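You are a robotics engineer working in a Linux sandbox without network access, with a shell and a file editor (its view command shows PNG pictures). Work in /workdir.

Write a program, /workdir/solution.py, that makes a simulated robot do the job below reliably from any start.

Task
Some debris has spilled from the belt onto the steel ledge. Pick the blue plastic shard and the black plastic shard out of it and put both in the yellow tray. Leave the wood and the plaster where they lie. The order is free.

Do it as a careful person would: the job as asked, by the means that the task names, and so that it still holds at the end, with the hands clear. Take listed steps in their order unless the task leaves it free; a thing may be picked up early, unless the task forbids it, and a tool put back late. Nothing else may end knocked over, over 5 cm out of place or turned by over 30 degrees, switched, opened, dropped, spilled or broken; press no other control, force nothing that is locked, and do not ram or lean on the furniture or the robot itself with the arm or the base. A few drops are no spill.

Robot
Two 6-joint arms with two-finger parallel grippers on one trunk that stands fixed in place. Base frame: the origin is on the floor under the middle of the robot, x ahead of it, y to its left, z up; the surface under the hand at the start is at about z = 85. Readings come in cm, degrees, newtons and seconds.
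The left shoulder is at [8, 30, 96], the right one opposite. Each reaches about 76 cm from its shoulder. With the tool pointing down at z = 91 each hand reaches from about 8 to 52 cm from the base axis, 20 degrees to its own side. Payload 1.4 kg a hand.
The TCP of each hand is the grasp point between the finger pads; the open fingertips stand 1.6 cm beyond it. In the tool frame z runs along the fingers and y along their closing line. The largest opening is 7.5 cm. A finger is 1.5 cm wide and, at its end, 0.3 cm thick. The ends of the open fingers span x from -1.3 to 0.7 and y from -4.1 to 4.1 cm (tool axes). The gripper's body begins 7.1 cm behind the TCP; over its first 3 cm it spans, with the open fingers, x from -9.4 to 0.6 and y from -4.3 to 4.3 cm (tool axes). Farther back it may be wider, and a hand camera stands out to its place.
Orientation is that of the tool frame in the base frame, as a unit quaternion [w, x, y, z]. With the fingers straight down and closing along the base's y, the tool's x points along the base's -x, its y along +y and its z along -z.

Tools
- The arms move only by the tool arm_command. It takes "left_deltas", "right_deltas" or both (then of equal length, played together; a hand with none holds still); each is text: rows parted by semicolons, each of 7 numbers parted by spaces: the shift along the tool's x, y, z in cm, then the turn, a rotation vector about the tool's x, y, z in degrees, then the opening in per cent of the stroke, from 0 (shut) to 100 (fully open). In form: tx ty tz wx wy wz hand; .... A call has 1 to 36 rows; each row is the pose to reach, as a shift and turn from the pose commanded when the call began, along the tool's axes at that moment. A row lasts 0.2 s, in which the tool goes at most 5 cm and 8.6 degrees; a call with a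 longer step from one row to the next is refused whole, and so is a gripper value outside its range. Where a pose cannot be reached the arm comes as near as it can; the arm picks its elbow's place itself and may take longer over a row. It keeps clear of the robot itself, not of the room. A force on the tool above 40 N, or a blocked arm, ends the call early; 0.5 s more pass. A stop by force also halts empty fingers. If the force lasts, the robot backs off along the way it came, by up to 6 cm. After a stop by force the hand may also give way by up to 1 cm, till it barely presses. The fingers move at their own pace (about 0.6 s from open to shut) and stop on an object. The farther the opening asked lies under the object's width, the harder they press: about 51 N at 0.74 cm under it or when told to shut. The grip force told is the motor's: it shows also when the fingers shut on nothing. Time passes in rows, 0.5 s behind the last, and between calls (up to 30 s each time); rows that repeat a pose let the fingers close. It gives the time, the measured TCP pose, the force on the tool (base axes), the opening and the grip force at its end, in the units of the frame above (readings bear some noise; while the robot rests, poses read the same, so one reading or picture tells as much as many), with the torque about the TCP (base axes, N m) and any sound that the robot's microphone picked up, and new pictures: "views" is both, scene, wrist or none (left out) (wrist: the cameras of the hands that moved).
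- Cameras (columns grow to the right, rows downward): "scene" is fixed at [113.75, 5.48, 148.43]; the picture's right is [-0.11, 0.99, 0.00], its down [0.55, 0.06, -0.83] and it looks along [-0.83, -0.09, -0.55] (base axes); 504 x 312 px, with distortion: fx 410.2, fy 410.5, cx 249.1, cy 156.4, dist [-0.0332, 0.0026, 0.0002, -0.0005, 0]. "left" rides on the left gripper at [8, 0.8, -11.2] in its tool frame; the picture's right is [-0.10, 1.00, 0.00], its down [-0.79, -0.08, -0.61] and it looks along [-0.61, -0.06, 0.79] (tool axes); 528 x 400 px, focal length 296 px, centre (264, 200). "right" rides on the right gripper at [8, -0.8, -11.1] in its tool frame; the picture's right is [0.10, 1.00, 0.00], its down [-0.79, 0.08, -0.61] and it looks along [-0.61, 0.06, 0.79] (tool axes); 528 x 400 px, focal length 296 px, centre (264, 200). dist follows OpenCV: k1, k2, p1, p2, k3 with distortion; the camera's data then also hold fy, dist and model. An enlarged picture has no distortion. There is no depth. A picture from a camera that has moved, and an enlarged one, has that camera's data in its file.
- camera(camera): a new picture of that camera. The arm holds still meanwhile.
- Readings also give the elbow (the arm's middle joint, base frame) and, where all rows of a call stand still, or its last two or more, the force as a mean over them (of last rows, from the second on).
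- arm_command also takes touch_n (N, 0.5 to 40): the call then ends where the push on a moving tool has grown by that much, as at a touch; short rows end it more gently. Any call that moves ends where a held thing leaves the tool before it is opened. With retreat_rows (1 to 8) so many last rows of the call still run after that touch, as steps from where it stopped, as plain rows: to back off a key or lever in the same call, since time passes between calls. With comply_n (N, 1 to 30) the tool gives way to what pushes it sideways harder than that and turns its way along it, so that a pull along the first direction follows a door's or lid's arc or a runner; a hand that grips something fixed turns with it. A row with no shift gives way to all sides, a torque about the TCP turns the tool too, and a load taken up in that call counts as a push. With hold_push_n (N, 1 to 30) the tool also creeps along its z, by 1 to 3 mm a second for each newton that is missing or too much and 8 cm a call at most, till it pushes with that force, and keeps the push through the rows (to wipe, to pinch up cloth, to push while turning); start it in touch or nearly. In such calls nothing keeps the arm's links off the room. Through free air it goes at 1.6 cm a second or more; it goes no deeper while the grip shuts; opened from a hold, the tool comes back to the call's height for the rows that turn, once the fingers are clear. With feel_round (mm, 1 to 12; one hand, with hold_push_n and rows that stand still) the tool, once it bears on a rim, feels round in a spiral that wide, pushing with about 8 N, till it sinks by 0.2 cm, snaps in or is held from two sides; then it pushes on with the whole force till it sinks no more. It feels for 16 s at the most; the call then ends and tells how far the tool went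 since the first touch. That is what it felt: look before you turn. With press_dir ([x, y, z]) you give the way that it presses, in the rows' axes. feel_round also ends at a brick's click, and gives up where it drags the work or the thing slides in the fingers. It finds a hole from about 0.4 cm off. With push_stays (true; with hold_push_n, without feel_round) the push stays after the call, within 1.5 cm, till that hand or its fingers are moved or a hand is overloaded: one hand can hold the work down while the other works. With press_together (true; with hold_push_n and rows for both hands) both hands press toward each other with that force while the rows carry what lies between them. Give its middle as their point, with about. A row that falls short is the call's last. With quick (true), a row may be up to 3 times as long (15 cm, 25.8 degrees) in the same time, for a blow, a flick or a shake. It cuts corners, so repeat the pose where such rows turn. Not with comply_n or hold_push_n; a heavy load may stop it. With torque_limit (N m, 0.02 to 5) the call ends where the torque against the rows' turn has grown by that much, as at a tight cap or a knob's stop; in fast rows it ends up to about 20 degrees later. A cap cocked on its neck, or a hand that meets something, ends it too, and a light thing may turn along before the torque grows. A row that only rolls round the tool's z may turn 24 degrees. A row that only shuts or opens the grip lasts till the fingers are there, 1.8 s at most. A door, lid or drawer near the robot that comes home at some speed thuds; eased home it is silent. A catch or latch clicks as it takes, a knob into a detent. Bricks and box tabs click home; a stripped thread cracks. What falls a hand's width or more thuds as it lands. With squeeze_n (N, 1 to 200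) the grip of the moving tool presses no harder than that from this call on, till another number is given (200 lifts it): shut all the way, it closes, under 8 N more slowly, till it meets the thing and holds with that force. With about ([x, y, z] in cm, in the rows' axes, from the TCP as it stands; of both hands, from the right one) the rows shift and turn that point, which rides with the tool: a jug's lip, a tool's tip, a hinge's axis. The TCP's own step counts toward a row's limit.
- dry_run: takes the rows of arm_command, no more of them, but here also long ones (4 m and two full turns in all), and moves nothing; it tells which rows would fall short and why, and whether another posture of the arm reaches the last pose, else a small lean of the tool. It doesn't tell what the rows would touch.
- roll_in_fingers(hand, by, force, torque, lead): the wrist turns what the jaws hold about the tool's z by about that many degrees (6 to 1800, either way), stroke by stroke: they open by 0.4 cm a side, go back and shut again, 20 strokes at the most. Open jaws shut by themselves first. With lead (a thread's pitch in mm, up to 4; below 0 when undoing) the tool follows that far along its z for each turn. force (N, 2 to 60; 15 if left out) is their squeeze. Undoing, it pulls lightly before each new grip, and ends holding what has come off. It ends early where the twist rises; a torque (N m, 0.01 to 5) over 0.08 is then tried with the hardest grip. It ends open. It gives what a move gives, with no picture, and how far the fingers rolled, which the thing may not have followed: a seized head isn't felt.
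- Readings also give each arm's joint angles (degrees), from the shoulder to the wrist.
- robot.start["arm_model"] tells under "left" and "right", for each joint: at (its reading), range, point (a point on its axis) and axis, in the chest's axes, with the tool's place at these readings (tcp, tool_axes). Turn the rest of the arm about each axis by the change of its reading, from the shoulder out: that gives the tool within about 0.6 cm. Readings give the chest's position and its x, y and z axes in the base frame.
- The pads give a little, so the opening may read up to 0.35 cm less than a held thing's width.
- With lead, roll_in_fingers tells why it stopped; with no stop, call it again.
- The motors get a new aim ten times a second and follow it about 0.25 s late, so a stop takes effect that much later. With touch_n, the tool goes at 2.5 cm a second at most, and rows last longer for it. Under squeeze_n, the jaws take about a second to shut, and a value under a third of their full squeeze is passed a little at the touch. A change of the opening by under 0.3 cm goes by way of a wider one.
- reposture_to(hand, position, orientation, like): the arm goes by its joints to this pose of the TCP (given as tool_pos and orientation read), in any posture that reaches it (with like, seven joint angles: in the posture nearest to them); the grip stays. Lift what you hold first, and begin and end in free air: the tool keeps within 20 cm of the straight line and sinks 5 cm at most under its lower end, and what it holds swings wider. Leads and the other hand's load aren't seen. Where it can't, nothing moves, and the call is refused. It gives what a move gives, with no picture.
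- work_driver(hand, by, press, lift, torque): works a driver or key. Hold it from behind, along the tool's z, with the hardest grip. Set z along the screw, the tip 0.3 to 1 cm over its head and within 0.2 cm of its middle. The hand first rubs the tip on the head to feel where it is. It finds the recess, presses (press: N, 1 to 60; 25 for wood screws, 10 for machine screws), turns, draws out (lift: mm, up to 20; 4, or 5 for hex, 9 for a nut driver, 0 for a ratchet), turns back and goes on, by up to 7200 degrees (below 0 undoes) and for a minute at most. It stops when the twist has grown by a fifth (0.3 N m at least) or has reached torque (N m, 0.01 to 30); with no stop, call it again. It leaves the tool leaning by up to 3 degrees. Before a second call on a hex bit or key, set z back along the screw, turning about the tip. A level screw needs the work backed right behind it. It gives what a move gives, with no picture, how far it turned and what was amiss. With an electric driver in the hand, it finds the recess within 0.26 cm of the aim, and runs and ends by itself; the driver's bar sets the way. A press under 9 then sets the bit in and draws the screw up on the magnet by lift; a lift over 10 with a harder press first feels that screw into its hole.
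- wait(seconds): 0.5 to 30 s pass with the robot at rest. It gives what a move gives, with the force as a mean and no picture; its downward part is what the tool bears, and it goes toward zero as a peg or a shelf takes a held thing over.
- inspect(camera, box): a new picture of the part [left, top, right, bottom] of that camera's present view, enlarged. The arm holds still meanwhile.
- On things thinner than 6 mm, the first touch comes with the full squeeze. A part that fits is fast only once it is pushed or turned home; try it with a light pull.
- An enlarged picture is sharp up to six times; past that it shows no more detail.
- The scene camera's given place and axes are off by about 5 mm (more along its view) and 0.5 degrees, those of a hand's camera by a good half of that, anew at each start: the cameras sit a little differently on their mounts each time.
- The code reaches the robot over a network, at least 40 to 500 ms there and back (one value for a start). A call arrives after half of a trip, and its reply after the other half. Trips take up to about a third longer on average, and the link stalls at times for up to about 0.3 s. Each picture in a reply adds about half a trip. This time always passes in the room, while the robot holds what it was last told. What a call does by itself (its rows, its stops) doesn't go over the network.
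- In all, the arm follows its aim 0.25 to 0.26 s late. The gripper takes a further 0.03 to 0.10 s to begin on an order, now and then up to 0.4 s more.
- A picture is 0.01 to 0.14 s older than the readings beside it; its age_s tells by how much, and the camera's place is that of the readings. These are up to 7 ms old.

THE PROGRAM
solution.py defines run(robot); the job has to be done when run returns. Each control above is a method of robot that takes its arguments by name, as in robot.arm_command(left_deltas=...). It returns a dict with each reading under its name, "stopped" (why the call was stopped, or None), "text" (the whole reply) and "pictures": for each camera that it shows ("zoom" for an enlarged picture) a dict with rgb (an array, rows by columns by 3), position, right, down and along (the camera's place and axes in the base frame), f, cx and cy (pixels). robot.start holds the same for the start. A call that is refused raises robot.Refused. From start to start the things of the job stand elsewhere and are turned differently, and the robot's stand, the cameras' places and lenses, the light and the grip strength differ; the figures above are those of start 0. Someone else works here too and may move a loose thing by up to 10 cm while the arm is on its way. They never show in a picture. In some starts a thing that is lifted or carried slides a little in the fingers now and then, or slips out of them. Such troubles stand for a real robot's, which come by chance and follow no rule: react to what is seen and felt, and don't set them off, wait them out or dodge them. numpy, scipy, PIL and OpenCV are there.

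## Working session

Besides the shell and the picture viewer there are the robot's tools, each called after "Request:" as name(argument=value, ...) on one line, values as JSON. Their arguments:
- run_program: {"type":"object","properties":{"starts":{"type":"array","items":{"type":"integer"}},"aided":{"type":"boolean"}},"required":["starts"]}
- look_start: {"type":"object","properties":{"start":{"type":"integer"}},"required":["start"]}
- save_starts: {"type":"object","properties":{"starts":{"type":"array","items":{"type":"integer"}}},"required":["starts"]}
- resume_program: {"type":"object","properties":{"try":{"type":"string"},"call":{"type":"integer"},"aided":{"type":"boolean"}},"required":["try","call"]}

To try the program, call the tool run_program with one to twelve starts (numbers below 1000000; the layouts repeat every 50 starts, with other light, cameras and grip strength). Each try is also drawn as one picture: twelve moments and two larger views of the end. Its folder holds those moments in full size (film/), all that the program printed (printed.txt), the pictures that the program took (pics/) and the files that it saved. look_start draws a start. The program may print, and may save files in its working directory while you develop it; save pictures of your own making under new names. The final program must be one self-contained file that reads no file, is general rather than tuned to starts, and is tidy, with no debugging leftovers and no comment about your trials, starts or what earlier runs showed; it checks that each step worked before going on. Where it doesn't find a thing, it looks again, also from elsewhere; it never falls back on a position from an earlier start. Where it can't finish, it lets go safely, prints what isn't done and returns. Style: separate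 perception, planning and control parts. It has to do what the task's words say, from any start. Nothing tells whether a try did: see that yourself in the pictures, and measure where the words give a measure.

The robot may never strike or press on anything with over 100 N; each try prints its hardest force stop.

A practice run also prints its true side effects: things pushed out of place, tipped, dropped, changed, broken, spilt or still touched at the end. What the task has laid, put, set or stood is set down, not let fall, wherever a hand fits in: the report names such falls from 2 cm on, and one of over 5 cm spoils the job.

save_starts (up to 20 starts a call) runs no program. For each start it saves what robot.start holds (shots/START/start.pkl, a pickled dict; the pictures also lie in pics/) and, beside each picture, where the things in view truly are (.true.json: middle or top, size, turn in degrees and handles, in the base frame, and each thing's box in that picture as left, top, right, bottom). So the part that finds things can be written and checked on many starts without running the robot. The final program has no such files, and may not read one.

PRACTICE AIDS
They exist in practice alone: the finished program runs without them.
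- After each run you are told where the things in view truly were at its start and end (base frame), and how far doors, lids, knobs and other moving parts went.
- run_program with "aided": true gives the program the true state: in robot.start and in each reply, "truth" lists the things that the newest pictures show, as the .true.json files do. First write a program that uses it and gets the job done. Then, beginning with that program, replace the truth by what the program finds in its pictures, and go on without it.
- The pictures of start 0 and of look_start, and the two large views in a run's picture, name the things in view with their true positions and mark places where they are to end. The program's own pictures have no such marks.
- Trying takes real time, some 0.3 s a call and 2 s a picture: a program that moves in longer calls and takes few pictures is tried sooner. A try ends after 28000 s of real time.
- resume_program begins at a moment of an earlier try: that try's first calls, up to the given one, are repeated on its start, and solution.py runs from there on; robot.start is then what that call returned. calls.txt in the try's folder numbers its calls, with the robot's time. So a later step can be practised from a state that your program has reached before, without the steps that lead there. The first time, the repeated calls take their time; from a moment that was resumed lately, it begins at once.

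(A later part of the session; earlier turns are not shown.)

```bash
cd /workdir && cat src/00_head.py src/10_geometry.py src/20_picture.py
```

```text
"""Sort the blue and the black plastic shard from the ledge into the yellow tray.

The file has four parts: geometry, perception, planning and control. The job itself stands at
the end. Lengths are in cm and angles in degrees, in the base frame unless said otherwise.

The hands sit several degrees off their readings, so the tray's outline serves to calibrate them,
each grasp is steered by the hand's own camera, and heights are found by touch. Wood that lies on
a shard is first set down just beside it, and a shard that lies awkwardly is first slid a little.
Every step begins with a fresh look. At the end both shards are looked for in the tray, and the
wood is put back if it has strayed.
"""
from dataclasses import dataclass, replace
from functools import lru_cache
from itertools import cycle, pairwise, product
from operator import attrgetter, itemgetter

import cv2
import numpy as np
from scipy.optimize import least_squares
from scipy.sparse.csgraph import dijkstra
from scipy.spatial.transform import Rotation

LEDGE_Z = 85.0
WORK_AREA = np.array([[24.0, -62.0], [76.0, 62.0]])     # corners of the searched region
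TRAY_RIM = np.array([17.2, 12.65])                      # half length and half width
TRAY_CORNER, TRAY_HEIGHT, TRAY_WALL = 2.8, 7.6, 1.2     # the wall includes its flange
TRAY_FLOOR_Z = LEDGE_Z + 0.3
WOOD_THICKNESS, WOOD_LEANS = 0.4, (30, 18)
DEBRIS_HEIGHT = 1.3
STROKE = 7.5
TIP = np.array([0.1, 0.0, 1.6])                         # between the fingertips (tool frame)
TIP_HALF_WIDTH = 0.55
SIDES = {"left": 1, "right": -1}
UP = np.array([0.0, 0.0, 1.0])


@dataclass(frozen=True)
class Kind:
    """A shard's colour and rough size, and the limits of a safe grip on it."""
    colour: str
    length: float = 0.0
    width: float = 0.0
    thickness: float = 0.0
    wedge: float = 0.0          # half the angle between the gripped sides
    leans: tuple = (0, 0)       # of the fingers, with their toe at the wider and the narrower end


SHARDS = (Kind("black", 4.3, 1.7, 0.9, 22, (30, 30)), Kind("blue", 7.6, 3.3, 0.3, 7, (16, 0)))
NO_SHARD = Kind("no")                                   # under wood that lies on the bare ledge


class Setback(Exception):
    """A step did not work; the job may go on after a fresh look."""


# ================================================================================== geometry

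def unit(vectors):
    return vectors / np.linalg.norm(vectors, axis=-1, keepdims=True)


def turn(vector):
    """Rotation matrices of rotation vectors."""
    vector = np.radians(vector)
    angle = np.linalg.norm(vector, axis=-1)[..., None, None] + 1e-12
    skew = np.cross(np.eye(3), vector[..., None, :]) / angle
    return np.eye(3) + np.sin(angle) * skew + (1 - np.cos(angle)) * skew @ skew


def turn_vector(matrix):
    return Rotation.from_matrix(matrix).as_rotvec(degrees=True)


def spin(angle):
    """Rotation matrix in the plane."""
    c, s = np.cos(np.radians(angle)), np.sin(np.radians(angle))
    return np.array([[c, -s], [s, c]])


def at_height(points, z):
    points = np.asarray(points, float)
    return np.concatenate([points[..., :2], np.full(points.shape[:-1] + (1,), z)], axis=-1)


def circle(middle, radius):
    """Points on the ledge round a place."""
    return at_height([middle[:2] + radius * spin(angle)[0] for angle in range(0, 360, 30)], LEDGE_Z)


@lru_cache(maxsize=None)
def tool_axes(yaw, pitch):
    """Fingers down, leant by pitch about their level closing line, then turned by yaw."""
    return turn([0, 0, yaw]) @ turn([0, -pitch, 0]) @ np.diag([-1.0, 1.0, -1.0])


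def hull(points):
    points = np.asarray(points, float)
    return points[cv2.convexHull(np.float32(points), returnPoints=False)[:, 0]]


def area(polygon):
    return cv2.contourArea(np.float32(polygon))


def centroid(polygon):
    m = cv2.moments(np.float32(polygon))
    return np.array([m["m10"], m["m01"]]) / m["m00"] if m["m00"] else polygon.mean(axis=0)


def extent(polygon):
    """Length and width of the smallest rectangle round a polygon."""
    return sorted(cv2.minAreaRect(np.float32(polygon))[1], reverse=True)


def heading(polygon):
    """The angle of a polygon's long axis."""
    _, (length, width), angle = cv2.minAreaRect(np.float32(polygon))
    return angle if length > width else angle + 90


def polygon_distance(polygon, points):
    """Distance of points from a convex polygon made by hull(); below zero inside."""
    edges = np.roll(polygon, -1, axis=0) - polygon
    offsets = points[..., None, :2] - polygon
    share = np.clip((offsets * edges).sum(-1) / ((edges ** 2).sum(-1) + 1e-12), 0, 1)
    distance = np.linalg.norm(offsets - share[..., None] * edges, axis=-1).min(-1)
    inside = (edges[:, 0] * offsets[..., 1] - edges[:, 1] * offsets[..., 0] >= 0).all(-1)
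    return np.where(inside, -distance, distance)


def rim_of(polygon, count):
    """Evenly spread points on a polygon made by hull(), and the outward normals there."""
    edges = np.roll(polygon, -1, axis=0) - polygon
    lengths = np.linalg.norm(edges, axis=1)
    way = np.linspace(0, lengths.sum(), count, endpoint=False)
    edge = np.searchsorted(np.cumsum(lengths), way, side="right")
    along = unit(edges[edge])
    left = np.cumsum(lengths)[edge] - way
    return polygon[edge] + edges[edge] - left[:, None] * along, along @ spin(90)


def turn_between(border, other):
    """The angle by which a border must be turned to lie like another; in doubt, a small one."""
    border, other = border - centroid(border), other - centroid(other)

    def misfit(angle):
        gaps = np.linalg.norm((border @ spin(angle).T)[:, None] - other, axis=-1)
        return gaps.min(axis=0).mean() + gaps.min(axis=1).mean() + 0.0004 * abs(angle)

    return min(range(-180, 180, 2), key=misfit)


def box_distance(points, half, corner):
    """Distance of points from a centred rectangle with round corners; below zero inside."""
    x, y = np.moveaxis(np.abs(points) - half + corner, -1, 0)
    return np.hypot(np.maximum(x, 0), np.maximum(y, 0)) + np.minimum(np.maximum(x, y), 0) - corner


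def toe(axes):
    """The point between the fingertips that comes down first when the tool has these axes."""
    return TIP + [TIP_HALF_WIDTH * np.clip(-4 * axes[2, 0], -1, 1), 0, 0]


@dataclass(frozen=True)
class Pose:
    """Place and axes (as columns) of the tool."""
    position: np.ndarray
    axes: np.ndarray

    @staticmethod
    def with_tip(tip, axes):
        return Pose(tip - axes @ toe(axes), axes)

    @property
    def tip(self):
        return self.place(toe(self.axes))

    def shifted(self, shift):
        return Pose(self.position + shift, self.axes)

    def place(self, points):
        return self.position + points @ self.axes.T

    def local(self, points):
        return (points - self.position) @ self.axes


@dataclass(frozen=True)
class Tray:
    centre: np.ndarray
    yaw: float

    def local(self, points):
        return (points[..., :2] - self.centre) @ spin(self.yaw)

    def offset(self, other):
        """How far the rim lies from that of another estimate of the tray, at most."""
        return np.abs(self.outside(other.solids()[1])).max()

    def outside(self, points):
        """Level distance from the rim; below zero over the tray."""
        return box_distance(self.local(points), TRAY_RIM, TRAY_CORNER)

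    def inside(self, points):
        """Level distance from the walls, for points over the tray's floor."""
        return -self.outside(points) - TRAY_WALL

    def clearance(self, points):
        """Distance of points in space from the walls; below zero within them."""
        beside = np.abs(self.outside(points) + TRAY_WALL / 2) - TRAY_WALL / 2
        above = points[..., 2] - LEDGE_Z - TRAY_HEIGHT
        return np.where((beside > 0) & (above > 0), np.hypot(beside, above),
                        np.maximum(beside, above))

    def solids(self):
        """Body and flange, each as points on a convex surface."""
        def ring(inset, height):
            angles = np.radians(np.arange(0, 360, 90)[:, None] + np.linspace(0, 90, 7))
            arcs = np.stack([np.cos(angles), np.sin(angles)], axis=-1)
            arcs = np.sign(arcs[:, 3:4]) * (TRAY_RIM - TRAY_CORNER) + (TRAY_CORNER - inset) * arcs
            sides = np.linspace(arcs[:, -1], np.roll(arcs[:, 0], -1, axis=0), 7)
            flat = np.r_[arcs.reshape(-1, 2), sides[1:-1].reshape(-1, 2)]
            return at_height(flat @ spin(self.yaw).T + self.centre, LEDGE_Z + height)

        return (np.r_[ring(1.3, 0), ring(0.65, 0.7), ring(0.55, TRAY_HEIGHT - 0.3)],
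                np.r_[ring(0, TRAY_HEIGHT - 0.4), ring(0, TRAY_HEIGHT)])


def hand_parts(opening):
    """The hand as convex parts, each given by a lower and an upper rectangle (tool frame)."""
    def rectangle(z, x0, x1, y0, y1):
        return [[x0, y0, z], [x1, y0, z], [x1, y1, z], [x0, y1, z]]

    profile = [(1.6, -0.45, 0.3), (-1.4, -2.9, 0.85), (-4.1, -6.5, 1.75), (-5.3, -9.8, 2.1),
               (-7.3, -9.8, 2.4)]               # z, back edge and thickness of a finger
    parts = []
    for side in (1, -1):
        cuts = [rectangle(z, back, 0.65, side * opening / 2, side * (opening / 2 + thick))
                for z, back, thick in profile]
        parts += zip(cuts, cuts[1:])
    for low, high, *bounds in [(-6.5, -11.2, -9.8, 0.65, -4.4, 4.4),        # body
                               (-11.2, -24.0, -9.4, 0.6, -4.4, 4.4),        # wrist
                               (-9.5, -12.9, 6.3, 9.7, -2.2, 2.2),          # camera
                               (-10.7, -11.9, 0.6, 6.3, -1.2, 1.2)]:        # its stalk
        parts.append((rectangle(low, *bounds), rectangle(high, *bounds)))
    return np.array(parts, float)


@lru_cache
def hand_points(opening):
    """Points along all the edges of the hand's parts (tool frame)."""
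    parts = hand_parts(opening)
    starts = np.concatenate([parts, parts[:, :1]], axis=1).reshape(-1, 3)
    ends = np.concatenate([np.roll(parts, 1, axis=2), parts[:, 1:]], axis=1).reshape(-1, 3)
    points = [np.linspace(a, b, int(np.linalg.norm(b - a)) + 2) for a, b in zip(starts, ends)]
    return np.unique(np.concatenate(points).round(2), axis=0)


class Chain:
    """Kinematics of one arm; each method works on many postures at once.

    The true hand differs from its reading by `error`: turns about the three wrist axes, taken
    through the TCP, and a shift.
    """

    def __init__(self, start, hand):
        model = start["arm_model"][hand]
        origin = np.array(start["chest position"], float)
        chest = np.array(start["chest axes"], float).T
        limits = np.array(model["range"], float)
        self.live = limits[:, 1] > limits[:, 0]
        self.low, self.high = limits[self.live].T
        self.home = np.array(model["at"], float)[self.live]
        self.points = origin + np.array(model["point"], float)[self.live] @ chest.T
        self.axes = unit(np.array(model["axis"], float)[self.live] @ chest.T)
        self.tcp = origin + chest @ model["tcp"]
        self.frame = turn(turn_vector(chest @ np.array(model["tool_axes"], float).T))
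        self.error = np.zeros(6)

    def as_read(self, angles):
        """The tool's place and axes as they would read, and the joints' places and axes."""
        rotation = np.tile(np.eye(3), (len(angles), 1, 1))
        shift = np.zeros((len(angles), 3))
        points, axes = [], []
        for k, (point, axis) in enumerate(zip(self.points, self.axes)):
            points.append(shift + rotation @ point)
            axes.append(rotation @ axis)
            rotation = rotation @ turn(np.outer(angles[:, k] - self.home[k], axis))
            shift = points[-1] - rotation @ point
        return (shift + rotation @ self.tcp, rotation @ self.frame,
                np.stack(points, 1), np.stack(axes, 1))

    def forward(self, angles):
        """As as_read, with the tool's true place and axes."""
        place, frame, points, axes = self.as_read(angles)
        return place + self.error[3:], turn(self.error[:3] @ axes[:, 3:]) @ frame, points, axes

    def true_pose(self, reading, angles):
        """The true pose of a tool whose pose and joint angles read so."""
        hinges = self.as_read(angles[None])[3][0, 3:]
        return Pose(reading.position + self.error[3:], turn(self.error[:3] @ hinges) @ reading.axes)

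    def room(self, poses):
        """Degrees left to the nearest limit, both for the true poses and for these as aims."""
        room = self.inverse(poses, self.forward)[1]
        if len(left := np.flatnonzero(room > 0)):
            as_aims = self.inverse([poses[k] for k in left], self.as_read)[1]
            room[left] = np.minimum(room[left], as_aims)
        return room

    def inverse(self, poses, model):
        """Joint angles by this model, and the degrees left to the nearest limit (-1: no reach)."""
        places = np.array([p.position for p in poses])
        frames = np.array([p.axes for p in poses])
        angles = np.tile([0.0, 40.0, 70.0, 50.0, 90.0, 0.0], (len(poses), 1))
        busy = np.arange(len(poses))
        for _ in range(16):
            place, frame, points, axes = model(angles[busy])
            miss = np.c_[places[busy] - place, 10 * np.cross(frame, frames[busy], axis=1).sum(2)]
            gain = np.concatenate([np.cross(axes, place[:, None] - points), 20 * axes], axis=2)
            damped = gain @ gain.transpose(0, 2, 1) + 0.5 * np.eye(6)
            step = np.degrees(np.linalg.solve(damped, gain @ miss[..., None])[..., 0])
            step *= np.minimum(1, 30 / (np.abs(step).max(axis=1, keepdims=True) + 1e-9))
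            angles[busy] = np.clip(angles[busy] + step, self.low, self.high)
            busy = busy[np.linalg.norm(miss, axis=1) > 0.2]
            if not len(busy):
                break
        place, frame, _, _ = model(angles)
        miss = np.linalg.norm(places - place, axis=1) + 10 * np.abs(frames - frame).max(axis=(1, 2))
        room = np.minimum(angles - self.low, self.high - angles)
        room[:, 2] /= 4                         # a nearly straight elbow gives little reach
        return angles, np.where(miss < 0.06, room.min(axis=1), -1.0)


# ================================================================================ perception

@dataclass(frozen=True)
class Picture:
    """An undistorted picture and its camera. Pixel (0, 0) is the first pixel's middle."""
    camera: str
    rgb: np.ndarray
    position: np.ndarray
    axes: np.ndarray            # columns: right, down, along
    focal: float
    centre: np.ndarray
    pivot: np.ndarray           # the point about which the camera's pose may be off
    hinges: np.ndarray          # rows: the axes about which it may be off
    hidden: np.ndarray = None   # pixels that the robot may cover

    @staticmethod
    def read(camera, data):
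        rgb = np.ascontiguousarray(data["rgb"], np.uint8)
        focal, centre = float(data["f"]), np.array([data["cx"], data["cy"]]) - 0.5
        if np.any(data.get("dist", 0)):
            lens = np.array([[focal, 0, centre[0]], [0, focal, centre[1]], [0, 0, 1]])
            rgb = cv2.undistort(rgb, lens, np.array(data["dist"], float))
        axes = turn(turn_vector(np.array([data["right"], data["down"], data["along"]]).T))
        position = np.array(data["position"], float)
        return Picture(camera, rgb, position, axes, focal, centre, position, np.eye(3))

    def corrected(self, error):
        """The same picture, its camera turned about the hinges and shifted."""
        rotation = turn(error[:3] @ self.hinges)
        pivot = self.pivot + error[3:]
        return replace(self, position=pivot + rotation @ (self.position - self.pivot),
                       axes=rotation @ self.axes, pivot=pivot)

    def depth(self, points):
        return (points - self.position) @ self.axes[:, 2]

    def project(self, points):
        local = (points - self.position) @ self.axes
        return self.centre + self.focal * local[..., :2] / np.maximum(local[..., 2:], 0.5)

    def on_level(self, pixels, z):
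        """Where the pixels' rays meet the level z, as x and y."""
        rays = at_height((pixels - self.centre) / self.focal, 1.0) @ self.axes.T
        reach = (z - self.position[2]) / np.minimum(rays[..., 2:], -0.02)
        return self.position[:2] + reach * rays[..., :2]

    def field(self, z):
        """The part of the level z that the picture spans."""
        rows, columns, _ = self.rgb.shape
        return hull(self.on_level(np.array(list(product((0, columns), (0, rows)))), z))

    def covering(self, solids, margin):
        """Mask of the pixels that show any of these convex solids."""
        mask = np.zeros(self.rgb.shape[:2], np.uint8)
        for solid in solids:
            if self.depth(solid).max() > 2:
                cv2.fillConvexPoly(mask, np.int32(hull(self.project(solid)).round()), 1)
        return grown(mask, margin)

    def smooth(self):
        return cv2.GaussianBlur(np.float32(self.rgb), (0, 0), 0.7)


class TopView:
    """A picture laid out on a level, as if seen from above; columns run along x."""

    def __init__(self, picture, corners, z, step):
        self.corner, self.step = np.array(corners[0], float), step
        grid = np.stack(np.meshgrid(*(np.arange(a, b, step) for a, b in zip(*corners))), axis=-1)
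        pixels = np.float32(picture.project(at_height(grid, z)))
        self.rgb = cv2.remap(picture.smooth(), pixels, None, cv2.INTER_LINEAR)
        self.seen = cv2.remap(np.float32(~picture.hidden), pixels, None, cv2.INTER_LINEAR) > 0.99
        self.seen &= picture.depth(at_height(grid, z)) > 2

    def places(self, cells):
        return self.corner + self.step * cells

    def places_of(self, mask):
        return self.places(np.argwhere(mask)[:, ::-1])

    def without_dips(self, values, width):
        """A value for each place, with the dips filled in that are narrower than the width."""
        square = np.ones((int(width / self.step) | 1,) * 2, np.uint8)
        return cv2.morphologyEx(np.where(self.seen, values, values.min()), cv2.MORPH_CLOSE, square)

    def mask_of(self, polygon, margin=0.0):
        mask = np.zeros(self.seen.shape, np.uint8)
        cv2.fillPoly(mask, [np.int32(((polygon - self.corner) / self.step).round())], 1)
        if margin < 0:
            return ~grown(mask == 0, -margin / self.step)
        return grown(mask, margin / self.step)


def disc(radius):
    return cv2.getStructuringElement(cv2.MORPH_ELLIPSE, (2 * round(radius) + 1,) * 2)


def grown(mask, radius):
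    return cv2.distanceTransform(np.uint8(mask == 0), cv2.DIST_L2, 5) <= radius


def opened(mask, radius):
    return cv2.morphologyEx(np.uint8(mask), cv2.MORPH_OPEN, disc(radius)) > 0


def contours(mask):
    """The outer borders of a mask's blobs, largest first."""
    found = cv2.findContours(np.uint8(mask), cv2.RETR_EXTERNAL, cv2.CHAIN_APPROX_NONE)[0]
    return [c[:, 0] for c in sorted(found, key=cv2.contourArea, reverse=True)]


def in_the_open(border, seen):
    """Which points of a border lie neither at the robot nor at the picture's edge."""
    blocked = grown(np.pad(~seen, 1, constant_values=True), 3)[1:-1, 1:-1]
    return ~blocked[border[:, 1], border[:, 0]]


def around(point, reach):
    return point[:2] - reach, point[:2] + reach


def is_yellow(rgb):
    red, green, blue = np.moveaxis(rgb, -1, 0)
    return (blue < 0.55 * green) & (green > 0.64 * red) & (green < 1.03 * red) & (red > 40)


def blueness(rgb):
    return (rgb[..., 2] - rgb[..., :2].mean(axis=-1)) / (rgb.mean(axis=-1) + 10)


class Mount:
    """Finds how far a hand's camera sits off its given place, by the fingers in its pictures."""
    FINGER_EDGE = np.array([(0.05, 1.62), (0.3, 1.62), (0.55, 0.25), (0.79, -1.05), (1.6, -3.0)])
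    SHIFTS = np.stack(np.meshgrid(*(np.linspace(-1.2, 1.2, count, dtype=np.float32)
                                    for count in (61, 61, 13))), axis=-1).reshape(-1, 61, 3)

    def __init__(self):
        self.scores = -0.4 * (self.SHIFTS ** 2).sum(axis=-1)
        self.pictures_wanted = 6
        self.shift = np.zeros(3)                # tool frame

    def update(self, picture, pose, opening):
        """Scores each shift by how well it lays the fingers' edges on those in the picture."""
        if not self.pictures_wanted:
            return
        self.pictures_wanted -= 1
        slope = np.stack(np.gradient(np.log(picture.smooth().max(axis=-1) + 10))[::-1], axis=-1)
        for side in (1, -1):
            edge = pose.place(np.array([(TIP[0] + TIP_HALF_WIDTH, side * (opening / 2 + y), z)
                                        for y, z in self.FINGER_EDGE]))
            for a, b in pairwise(edge):
                right, down = unit(picture.project(b) - picture.project(a))
                outward = slope @ [side * down, -side * right]
                contrast = np.float32(np.sign(outward) * np.sqrt(np.abs(outward)))
                for point in np.linspace(a, b, 6)[1:-1]:
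                    local = np.float32((point - picture.position) @ picture.axes) - self.SHIFTS
                    pixels = picture.centre + picture.focal * local[..., :2] / local[..., 2:]
                    self.scores += cv2.remap(contrast, np.float32(pixels), None, cv2.INTER_LINEAR)
        self.shift = picture.axes @ self.SHIFTS.reshape(-1, 3)[np.argmax(self.scores)] @ pose.axes
```

```bash
cd /workdir && cat src/40_plan.py
```

```text
# ================================================================================== planning

TRAVEL_Z = LEDGE_Z + TRAY_HEIGHT + 3.5          # height of the fingertips over the tray
ABOVE = 3.5                                     # the last and first way at a thing is upright
PITCHES = np.array([0, 4, 8, 16, 24, 30, 35, 40, -4, -10, -16, -25])
HARD = 30.0                                     # the cost of a grasp that can hardly be made
NARROW = 0.5                                    # the opening for looking and for sliding
GIVE = 1.5                                      # the soft joints take up this much of a slide
NUDGE = 45                                      # a push at one end turns a shard by this much
PARK = (33, 42, 103, 0, 16)                     # x, y, z, yaw and pitch of the left hand
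SURVEYS = ([(35, 40, 104, 0, 10), (35, 22, 104, 0, 10), (46, 30, 102, 0, 10)],
           [(50, 24, 101, -45, 20), (40, 48, 102, 0, 10), (29, 30, 102, 0, 5)],
           [(50, 8, 101, 0, 20), (52, 40, 101, 0, 25), (29, 10, 102, 0, 5)])
IN_VIEW = np.array([1.8, 0.0, 9.9])             # seen whole above the fingers (tool frame)
CAMERA = np.array([8.0, 0.0, -11.2])


def station(hand, x, y, z, yaw, pitch):
    """A pose given for the left hand, mirrored for the right one."""
    return Pose(np.array([x, SIDES[hand] * y, z], float), tool_axes(SIDES[hand] * yaw, pitch))


def leant(axes, direction, angle):
    """Tool axes leant so that fingers that pointed down point toward this level direction."""
    return turn(angle * np.cross(unit(direction), UP)) @ axes if angle else axes


def shortfall(value, wanted):
    return np.maximum(np.subtract(wanted, value), 0)


@dataclass(frozen=True)
class Bite:
    """How fingers that close across a yaw meet a thing."""
    yaw: float
    point: np.ndarray           # between the pads
    width: float
    wedge: float                # squeezes the thing out; above zero where it widens along the yaw
    skew: float                 # closing turns the thing by this much
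    cost: float = 0.0


def bite_at(polygon, yaw, offset):
    """The bite at this offset from a polygon's middle, or None beyond its end."""
    middle = centroid(polygon)
    local = (polygon - middle) @ spin(yaw)
    stations = offset + TIP_HALF_WIDTH * np.linspace(-0.8, 0.8, 3)
    a, b = local, np.roll(local, -1, axis=0)
    with np.errstate(divide="ignore", invalid="ignore"):
        share = (stations[:, None] - a[:, 0]) / (b[:, 0] - a[:, 0])
        crossings = a[:, 1] + share * (b[:, 1] - a[:, 1])
    crossed = (share >= 0) & (share <= 1)
    if not crossed.any(axis=1).all():
        return None
    sides = np.array([np.where(crossed, crossings, np.inf).min(axis=1),
                      np.where(crossed, crossings, -np.inf).max(axis=1)])
    slopes = np.degrees(np.arctan(np.diff(sides) / np.diff(stations)))
    bend = np.abs(np.diff(slopes)).min() / 2    # between two corners the polygon has no rest
    low, high = sides[0].min(), sides[1].max()
    point = middle + spin(yaw) @ [offset, (low + high) / 2]
    wedge = (slopes[1] - slopes[0]).mean() / 2
    return Bite(yaw, point, high - low, wedge, abs(slopes.mean()) + bend)


def shard_bites(shard):
    """Bites across the shard near its middle that hold even if the fingers land a little off."""
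    kind, bites = shard.kind, []
    offsets = kind.length * np.linspace(-0.42, 0.42, 13)
    for yaw in range(-150, 151, 6):
        row = [bite_at(shard.outline, yaw, offset) for offset in offsets]
        safe = [bite is not None and abs(bite.wedge) < kind.wedge for bite in row]
        for k, bite in enumerate(row[1:-1], 1):
            if all(safe[k - 1:k + 2]) and bite.width < kind.width + 1.3 and bite.skew < 40:
                cost = 0.03 * bite.wedge ** 2 + 0.012 * bite.skew ** 2 + offsets[k] ** 2
                bites.append(replace(bite, cost=cost + 0.01 * abs(yaw)))
    return sorted(bites, key=attrgetter("cost"))


def wood_bites(shard):
    """Bites across the wood in which a finger stands on the shard, so that this stays below."""
    wood, bites = hull(shard.wood), []
    for yaw in range(-150, 151, 5):
        here = []
        for offset in np.linspace(-0.4, 0.4, 9):
            if (bite := bite_at(wood, yaw, offset)) is None:
                continue
            fingers = bite.point + np.outer([1, -1], spin(yaw)[:, 1]) * (bite.width / 2 + 0.7)
            footing = -polygon_distance(shard.outline, fingers).min()
            if shard.kind is NO_SHARD:
                footing = np.inf
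            if footing > 0 and abs(bite.wedge) + bite.skew < 18:
                cost = 0.02 * bite.wedge ** 2 + 0.06 * bite.skew ** 2 + 15 * offset ** 2
                cost += 30 * shortfall(footing, 0.4) + 0.01 * abs(yaw)
                here.append(replace(bite, cost=cost))
        bites += sorted(here, key=attrgetter("cost"))[:2]
    return sorted(bites, key=attrgetter("cost"))


@dataclass(frozen=True)
class Catch:
    """The ways to grip one thing."""
    bites: list                 # best first
    surface: float              # the level on which the fingertips stand
    margin: float               # between the thing and each open finger
    leans: tuple                # as in Kind

    def opening(self, bite):
        return round(bite.width + 2 * self.margin, 1)

    def pitches(self, bite, pitches):
        """Those of the pitches that suit a bite, and their costs.

        A thin thing shoots out of leaning pads that meet its wider end with their raised corner.
        """
        steepest, contrary = self.leans
        spare = contrary - pitches * np.sign(bite.wedge)
        fit = (np.abs(pitches) <= steepest) & (spare >= 0)
        return pitches[fit], (pitch_cost(pitches, steepest) + 0.3 * shortfall(spare, 4))[fit]


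def wood_catch(shard):
    return Catch(wood_bites(shard), shard.top, 0.65, WOOD_LEANS)


def catches(shard):
    """What is to be gripped, in its order: any wood on the shard, then the shard itself."""
    own = Catch(shard_bites(shard), shard.level, 0.9, shard.kind.leans)
    return [own] if shard.wood is None else [wood_catch(shard), own]


def biting(point, level, yaw, pitch):
    """The pose that brings the pads to a bite. Leaning pads touch a little beyond their toe."""
    tip = point - 0.3 * np.sign(pitch) * spin(yaw)[:, 0]
    return Pose.with_tip(at_height(tip, level), tool_axes(yaw, pitch))


def pitch_cost(pitch, steepest):
    return 5 * np.square(pitch / steepest) + 0.1 * shortfall(pitch, 0)


def low_points(pose, opening):
    """The parts of the hand that reach down among the debris, as seen from above."""
    points = pose.place(hand_points(opening))
    return points[points[:, 2] < pose.tip[2] + DEBRIS_HEIGHT + 0.2, :2]


def crowding(pose, opening, clutter):
    """Cost of the hand coming near the clutter."""
    distances = np.linalg.norm(low_points(pose, opening)[:, None] - clutter, axis=-1)
    return 40 * shortfall(distances.min(initial=9), 0.6)


def swept(polygon, shift):
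    return hull(np.r_[polygon, polygon + shift])


def slide_toward(shard, shift):
    """A stroke along the shift, so short that the fingertips, which creep on the shard, stay on
    it and over ground that has been seen."""
    longest = min(np.linalg.norm(shift) + GIVE, 3 + shard.kind.width)
    slides = np.outer(np.linspace(longest, 2 * GIVE, 10), unit(shift))
    seen = polygon_distance(shard.field, shard.middle + slides) < -1.5
    return slides[np.argmax(seen) if seen.any() else -1]


def press_point(shard, slide):
    """Where fingertips that creep along as they slide the shard stay on it, and off its wood."""
    middle = shard.middle
    spots = np.linspace(middle, rim_of(shard.outline, 24)[0], 8).reshape(-1, 2)
    way = spots[:, None] + np.outer([-0.1, 0.15], slide)
    costs = np.linalg.norm(spots - middle, axis=1)
    costs += 10 * shortfall(-polygon_distance(shard.outline, way), 0.7).sum(axis=1)
    if shard.wood is not None:
        costs += 5 * shortfall(polygon_distance(hull(shard.wood), way), 1.6).sum(axis=1)
    return at_height(way[np.argmin(costs), 0], shard.top)


def lies_at(wood, home):
    """Whether the wood lies near enough to its border `home`, and much the same way round."""
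    near = np.linalg.norm(centroid(wood) - centroid(home)) < 4.1
    return near and abs(turn_between(wood, home)) < 21


@dataclass(frozen=True)
class Landing:
    """Where the fingertips come down, how wide they stand and by how much they may miss."""
    pose: Pose
    opening: float
    leeway: float
    cost: float
    width: float = None         # of what they are to grip
    slide: np.ndarray = None    # or else they move the shard by a level stroke of this much
    on_top: bool = False        # pressing on the shard, rather than pushing at its side


class Planner:
    """Chooses poses and routes for one arm that are within reach and clear of the tray."""

    def __init__(self, chain, tray, shunned):
        self.chain, self.tray = chain, tray
        self.shunned = shunned                  # tool axes with which a landing has just failed

    def gaps(self, places, frames, points):
        """For each pose, how near the points (tool frame) come to the tray and to the debris."""
        cloud = places[:, None] + points @ frames.transpose(0, 2, 1)
        over_debris = cloud[..., 2].min(axis=1) - LEDGE_Z - DEBRIS_HEIGHT
        if self.tray is None:
            return np.full(len(places), np.inf), over_debris
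        return self.tray.clearance(cloud).min(axis=1), over_debris

    def strain(self, poses, points, rise=ABOVE):
        """Cost of coming down to each pose: infinite out of reach or on the tray's walls."""
        gap = self.gaps(np.array([p.position for p in poses]), np.array([p.axes for p in poses]),
                        points)[0]
        room = np.where(gap > 0.3, np.inf, -1)
        for height in {rise, 0}:
            if len(left := np.flatnonzero(room > 2)):
                reach = self.chain.room([poses[k].shifted(height * UP) for k in left])
                room[left] = np.minimum(room[left], reach)
        cost = 0.25 * shortfall(room, 7) ** 2 + 4 * shortfall(gap, 1.8) ** 2
        return np.where(room > 2, cost, np.inf)

    def hidden_share(self, poses, points):
        """For each pose, the share of the points that the tray hides from the hand's camera."""
        if self.tray is None:
            return np.zeros(len(poses))
        rays = np.linspace(points, np.array([[pose.place(CAMERA)] for pose in poses]), 30)
        return (self.tray.clearance(rays) < 0).any(axis=0).mean(axis=1)

    def views(self, target, yaws=range(-90, 91, 30)):
        """Poses that show the target's surroundings steeply and past the tray, best first."""
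        poses, costs = [], []
        for yaw, pitch, farther in product(yaws, (-10, 0, 10, 20, 30, 40), (0, 3, 6)):
            axes = tool_axes(yaw, pitch)
            sight = axes @ (IN_VIEW - CAMERA)
            poses.append(Pose(target - axes @ IN_VIEW - farther * unit(sight), axes))
            slant = np.degrees(np.arccos(-unit(sight)[2]))
            costs.append(0.2 * slant + 0.015 * abs(yaw) + 0.3 * farther)
        costs += self.strain(poses, hand_points(NARROW), rise=0)
        costs += 25 * self.hidden_share(poses, circle(target, 4.5) + UP / 2)
        return [poses[k] for k in np.argsort(costs) if np.isfinite(costs[k])]

    def landing_costs(self, poses, opening, shard, shifts=(0, 0)):
        """Cost of each pose as a place to come down at the shard, with the shard in sight."""
        rim = rim_of(shard.outline, 12)[0] + np.reshape(shifts, (-1, 1, 2))
        hidden = self.hidden_share(poses, at_height(rim, shard.top))
        costs = np.where(hidden < 0.35, 15 * hidden, np.inf)
        for axes in self.shunned:
            apart = np.linalg.norm([pose.axes - axes for pose in poses], axis=(1, 2))
            costs += 8 * shortfall(apart, 0.7)
        return costs + self.strain(poses, hand_points(opening))

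    def landing(self, shard, slides_made=0):
        """The next landing: a grasp of the shard or of the wood on it, or a slide that makes
        these easier. None if there is none. Each slide made counts against a further one."""
        ahead, toll = catches(shard), 2.5 + 0.4 * slides_made ** 2
        grasps = [self.grasp(shard, catch) for catch in ahead]
        costs = [HARD if grasp is None else grasp.cost for grasp in grasps]
        options = [] if grasps[0] is None else [replace(grasps[0], cost=sum(costs))]
        if max(costs) > toll + 4:
            options += self.slides(shard, ahead, toll)
        if not options:                         # the belt's edge and grain look like clutter
            beyond = shard.clutter[:, 0] > shard.outline[:, 0].min() - 1
            options = self.slides(replace(shard, clutter=shard.clutter[~beyond]), ahead, toll)
        return min(options or self.nudges(shard), key=attrgetter("cost"), default=None)

    def grasp(self, shard, catch):
        """The best landing for a catch, or None."""
        grasps = []
        for bite in catch.bites:
            if any(grasp.cost < bite.cost for grasp in grasps):
                break
            opening, (pitches, costs) = catch.opening(bite), catch.pitches(bite, PITCHES)
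            poses = [biting(bite.point, catch.surface, bite.yaw, pitch) for pitch in pitches]
            costs = costs + self.landing_costs(poses, opening, shard)
            if np.isfinite(costs.min()):
                pose = poses[np.argmin(costs)]
                cost = bite.cost + costs.min() + crowding(pose, opening, shard.clutter)
                grasps.append(Landing(pose, opening, catch.margin - 0.35, cost, bite.width))
        return min(grasps, key=attrgetter("cost"), default=None)

    def free_shifts(self, shard):
        """Level shifts along which the shard meets neither clutter nor tray."""
        shifts = []
        for angle in range(0, 360, 20):
            for reach in (1.5, 3, 4.5, 6, 8, 10, 13):
                shift = reach * spin(angle)[0]
                clear = polygon_distance(swept(shard.outline, shift), shard.clutter)
                now = polygon_distance(shard.outline, shard.clutter)
                if (np.any(clear < np.minimum(0.7, now - 0.05))
                        or self.tray.outside(shard.outline + shift).min() < 0):
                    break
                shifts.append(shift)
        return shifts

    def shifted_costs(self, shard, catch, shifts):
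        """The cost of the catch after each of these shifts of the shard, roughly."""
        bites, best = [], np.full(len(shifts), HARD)
        for bite in catch.bites:
            if len(bites) < 8 and all(abs(bite.yaw - other.yaw) > 8 for other in bites):
                bites.append(bite)
        for bite in bites:
            opening = catch.opening(bite)
            for pitch, cost in zip(*catch.pitches(bite, np.array([0, 8, 16, 30]))):
                poses = [biting(bite.point + shift, catch.surface, bite.yaw, pitch)
                         for shift in shifts]
                costs = bite.cost + cost + self.landing_costs(poses, opening, shard, shifts)
                for k in np.flatnonzero(costs < best):
                    best[k] = min(best[k], costs[k] + crowding(poses[k], opening, shard.clutter))
        return best

    def slides(self, shard, ahead, toll):
        """Strokes that draw the shard toward where the catches ahead are easy."""
        if not (shifts := self.free_shifts(shard)):
            return []
        costs = np.array([self.shifted_costs(shard, catch, shifts) for catch in ahead])
        totals = costs.sum(axis=0) + toll + 0.5 * np.linalg.norm(shifts, axis=1)
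        strokes = []
        for k in [k for k in np.argsort(totals) if costs[0, k] < HARD][:5]:
            slide = slide_toward(shard, shifts[k])
            strokes += self.strokes(shard, press_point(shard, slide), slide, totals[k])
        return [replace(stroke, on_top=True) for stroke in strokes]

    def nudges(self, shard):
        """Pushes at an end of the shard that turn it to lie more across the arm's reach.

        Upright fingers reach farthest when they close along the reach.
        """
        length, strokes = shard.kind.length, []
        outward = unit(shard.middle - self.chain.points[0, :2])
        for yaw, side in product(heading(shard.outline) + np.array([0, 180]), (1, -1)):
            end = bite_at(shard.outline, yaw, length / 3)
            if end is None or abs(end.wedge) > 22:
                continue
            along, across = spin(yaw).T
            pivot, swing = shard.middle - 0.4 * length * along, spin(side * NUDGE)
            contact = end.point - side * across * end.width / 2
            push = swing @ (contact - pivot) + pivot - contact
            tip = contact - 1.5 * unit(push)
            turned = (shard.outline - pivot) @ swing.T + pivot
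            needed = hull(np.r_[shard.outline, turned, circle(tip, 0.7)[:, :2]])
            if self.tray.outside(needed).min() > 0:
                clear = polygon_distance(needed, shard.clutter).min(initial=9)
                cost = 10 * abs(swing @ along @ outward) + 20 * shortfall(clear, 0.5)
                strokes += self.strokes(shard, at_height(tip, shard.level), push + unit(push), cost)
        return strokes

    def strokes(self, shard, tip, slide, cost):
        """The easiest landing for a level stroke from the tip, in a list; or an empty list."""
        stances = list(product(range(-150, 151, 15), PITCHES))
        poses = [Pose.with_tip(tip, tool_axes(*stance)) for stance in stances]
        ends = [pose.shifted(at_height(slide, 0)) for pose in poses]
        strain = np.maximum(self.landing_costs(poses, NARROW, shard),
                            self.strain(ends, hand_points(NARROW)))
        awkward = [0.01 * abs(yaw) + pitch_cost(pitch, 55) for yaw, pitch in stances]
        if np.isinf(strain[best := np.argmin(strain + awkward)]):
            return []
        return [Landing(poses[best], NARROW, 0.4, cost + 0.2 * strain[best], slide=slide)]

    def wood_shifts(self, shard, home):
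        """Shifts of the wood's outline `home` that keep it clear of the shard, of the room that
        the next step will take and of the clutter, and what each of them costs."""
        def gap(polygon):
            return np.minimum(polygon_distance(polygon, home + shifts[:, None]).min(axis=1),
                              polygon_distance(home, polygon - shifts[:, None]).min(axis=1))

        shifts = np.array([reach * spin(angle)[0] for reach in np.arange(0.1, 3.7, 0.25)
                           for angle in range(0, 360, 15)])
        clear = [polygon_distance(home + shift, shard.clutter).min(initial=9) for shift in shifts]
        costs = 6 * np.linalg.norm(shifts, axis=1) + 20 * shortfall(clear, 0.4)
        if shard.kind is NO_SHARD:
            return shifts, costs
        needed = shard.outline
        if (later := self.landing(replace(shard, wood=None))) is not None:
            needed = (hull(low_points(later.pose, later.opening)) if later.slide is None
                      else swept(shard.outline, later.slide))
        costs += 12 * shortfall(gap(shard.outline), 1.0) + 15 * shortfall(gap(needed), 0.9)
        free = gap(shard.outline) > 0.5
        return shifts[free], costs[free]

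    def wood_rest(self, shard, home, held, opening):
        """Where a hand that takes the wood at the pose `held` is to lay it down.

        That is as near as may be to its border `home`. A turn too wide for the wrist is made
        in part.
        """
        shifts, shift_costs = self.wood_shifts(shard, hull(home))
        angle = turn_between(shard.wood, home)
        middle = at_height(centroid(home), shard.level)
        to_tip = at_height(held.tip[:2] - centroid(shard.wood), 0)
        outward = at_height(middle - self.chain.points[0], 0)
        poses, costs = [], []
        for left, lean in product(np.arange(0, abs(angle) + 1, 35), (0, 8, 16)):
            back = turn([0, 0, angle - np.sign(angle) * left])
            axes = leant(back @ held.axes, outward, lean)
            poses += [Pose.with_tip(middle + back @ to_tip + shift, axes)
                      for shift in at_height(shifts, 0)]
            costs += list(shift_costs + 0.25 * lean + 0.6 * left)
        if poses:
            costs = costs + self.strain(poses, hand_points(opening))
            for k in np.flatnonzero(np.isfinite(costs)):
                costs[k] += crowding(poses[k], opening, shard.clutter)
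            if np.isfinite(costs.min()):
                return poses[np.argmin(costs)]
        raise Setback("there is no room to lay the wood down")

    def run_up(self, pose, points):
        """A short level offset across the arm's reach, to the side with more room."""
        sides = np.outer([1, -1], unit(np.cross(UP, pose.tip - self.chain.points[0])))
        return sides[np.argmax(self.gaps(pose.position + sides, pose.axes[None], points)[0])]

    def tray_place(self, held, load, others):
        """A pose that lays the load (tool frame) in the tray, apart from the others.

        If it can, the hand keeps the pitch of the pose `held`. A far tray calls for it to be
        turned aside and leant outward.
        """
        kept = round(np.degrees(np.arcsin(-held.axes[2, 0])))
        spots = np.array(list(product(np.linspace(-11, 11, 11), np.linspace(-6.6, 6.6, 7))))
        tips = at_height(self.tray.centre + spots @ spin(self.tray.yaw).T, TRAY_FLOOR_Z)
        tips = tips[np.argsort(np.linalg.norm(tips - self.chain.points[0], axis=1))[:45]]
        best = (np.inf, None)
        for leans, pitches in ([0], [kept]), ([0], [0, 8, 16, 24, 32]), ([10, 20], [0, 12, 24]):
            poses, costs = [], []
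            for tip, turned, lean, pitch in product(tips, range(-90, 91, 30), leans, pitches):
                outward = at_height(tip - self.chain.points[0], 0)
                yaw = round(np.degrees(np.arctan2(outward[1], outward[0]))) + turned
                poses.append(Pose.with_tip(tip, leant(tool_axes(yaw, pitch), outward, lean)))
                costs.append(0.01 * abs(turned) + 0.15 * (lean + abs(pitch - kept))
                             + 0.2 * shortfall(self.tray.inside(tip), 9))
            laid = np.array([pose.place(load[::len(load) // 12 + 1]) for pose in poses])
            apart = np.linalg.norm(laid[:, :, None, :2] - others, axis=-1).min((1, 2), initial=9)
            costs += self.strain(poses, hand_points(4.0)) + shortfall(apart, 4) ** 2
            costs += shortfall(self.tray.inside(laid).min(axis=1), 3) ** 2
            best = min(best, (costs.min(), poses[np.argmin(costs)]), key=lambda pair: pair[0])
            if best[0] < 2.5:
                break
        if best[1] is None:
            raise Setback("no place in the tray is within reach")
        return best[1]

    def raised(self, pose):
        """A few poses at travel height over this one, leant outward if need be, nearest first."""
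        outward = unit(at_height(pose.tip - self.chain.points[0], 0))
        tips = [at_height(pose.tip, max(pose.tip[2], TRAVEL_Z)) - inward * outward
                for inward in (0, 3, 7, 12)] + [pose.tip + 4 * UP]
        leans = (0, 8, 16, 26)
        poses = [Pose.with_tip(tip, leant(pose.axes, outward, lean))
                 for tip, lean in product(tips, leans)]
        usable = self.chain.room(poses).reshape(len(tips), -1) > 2.5
        return [poses[k * len(leans) + row.argmax()] for k, row in enumerate(usable) if row.any()]

    def route(self, start, goal, points, park):
        """Joint angles at the corners of a clear way from the posture `start` to a pose."""
        here = Pose(*(part[0] for part in self.chain.forward(start[None])[:2]))
        stops = [goal, park, *self.raised(here), *self.raised(goal)]
        angles, room = self.chain.inverse(stops, self.chain.forward)
        if room[0] < 0:
            raise Setback("a pose is out of reach")
        nodes = np.r_[[start], angles]
        first, second = np.triu_indices(len(nodes), 1)
        ways = np.linspace(nodes[first], nodes[second], 20, axis=1)
        places, frames, _, _ = self.chain.forward(ways.reshape(-1, 6))
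        gaps = np.minimum(*self.gaps(places, frames, points)).reshape(len(first), -1)
        length = np.abs(nodes[first] - nodes[second]).max(axis=1)
        cost = 3 + length * (1 + 3 * (shortfall(gaps, 3) ** 2).mean(axis=1))
        least = min(0.8, gaps[0, 0], gaps[0, -1]) - 0.15
        graph = np.zeros((len(nodes),) * 2)
        graph[first, second] = np.where(gaps.min(axis=1) > least, cost, 0)
        before = dijkstra(graph, directed=False, indices=1, return_predecessors=True)[1]
        if before[0] < 0:
            raise Setback("there is no clear way past the tray")
        corners = [0]
        while corners[-1] != 1:
            corners.append(before[corners[-1]])
        return nodes[corners]
```

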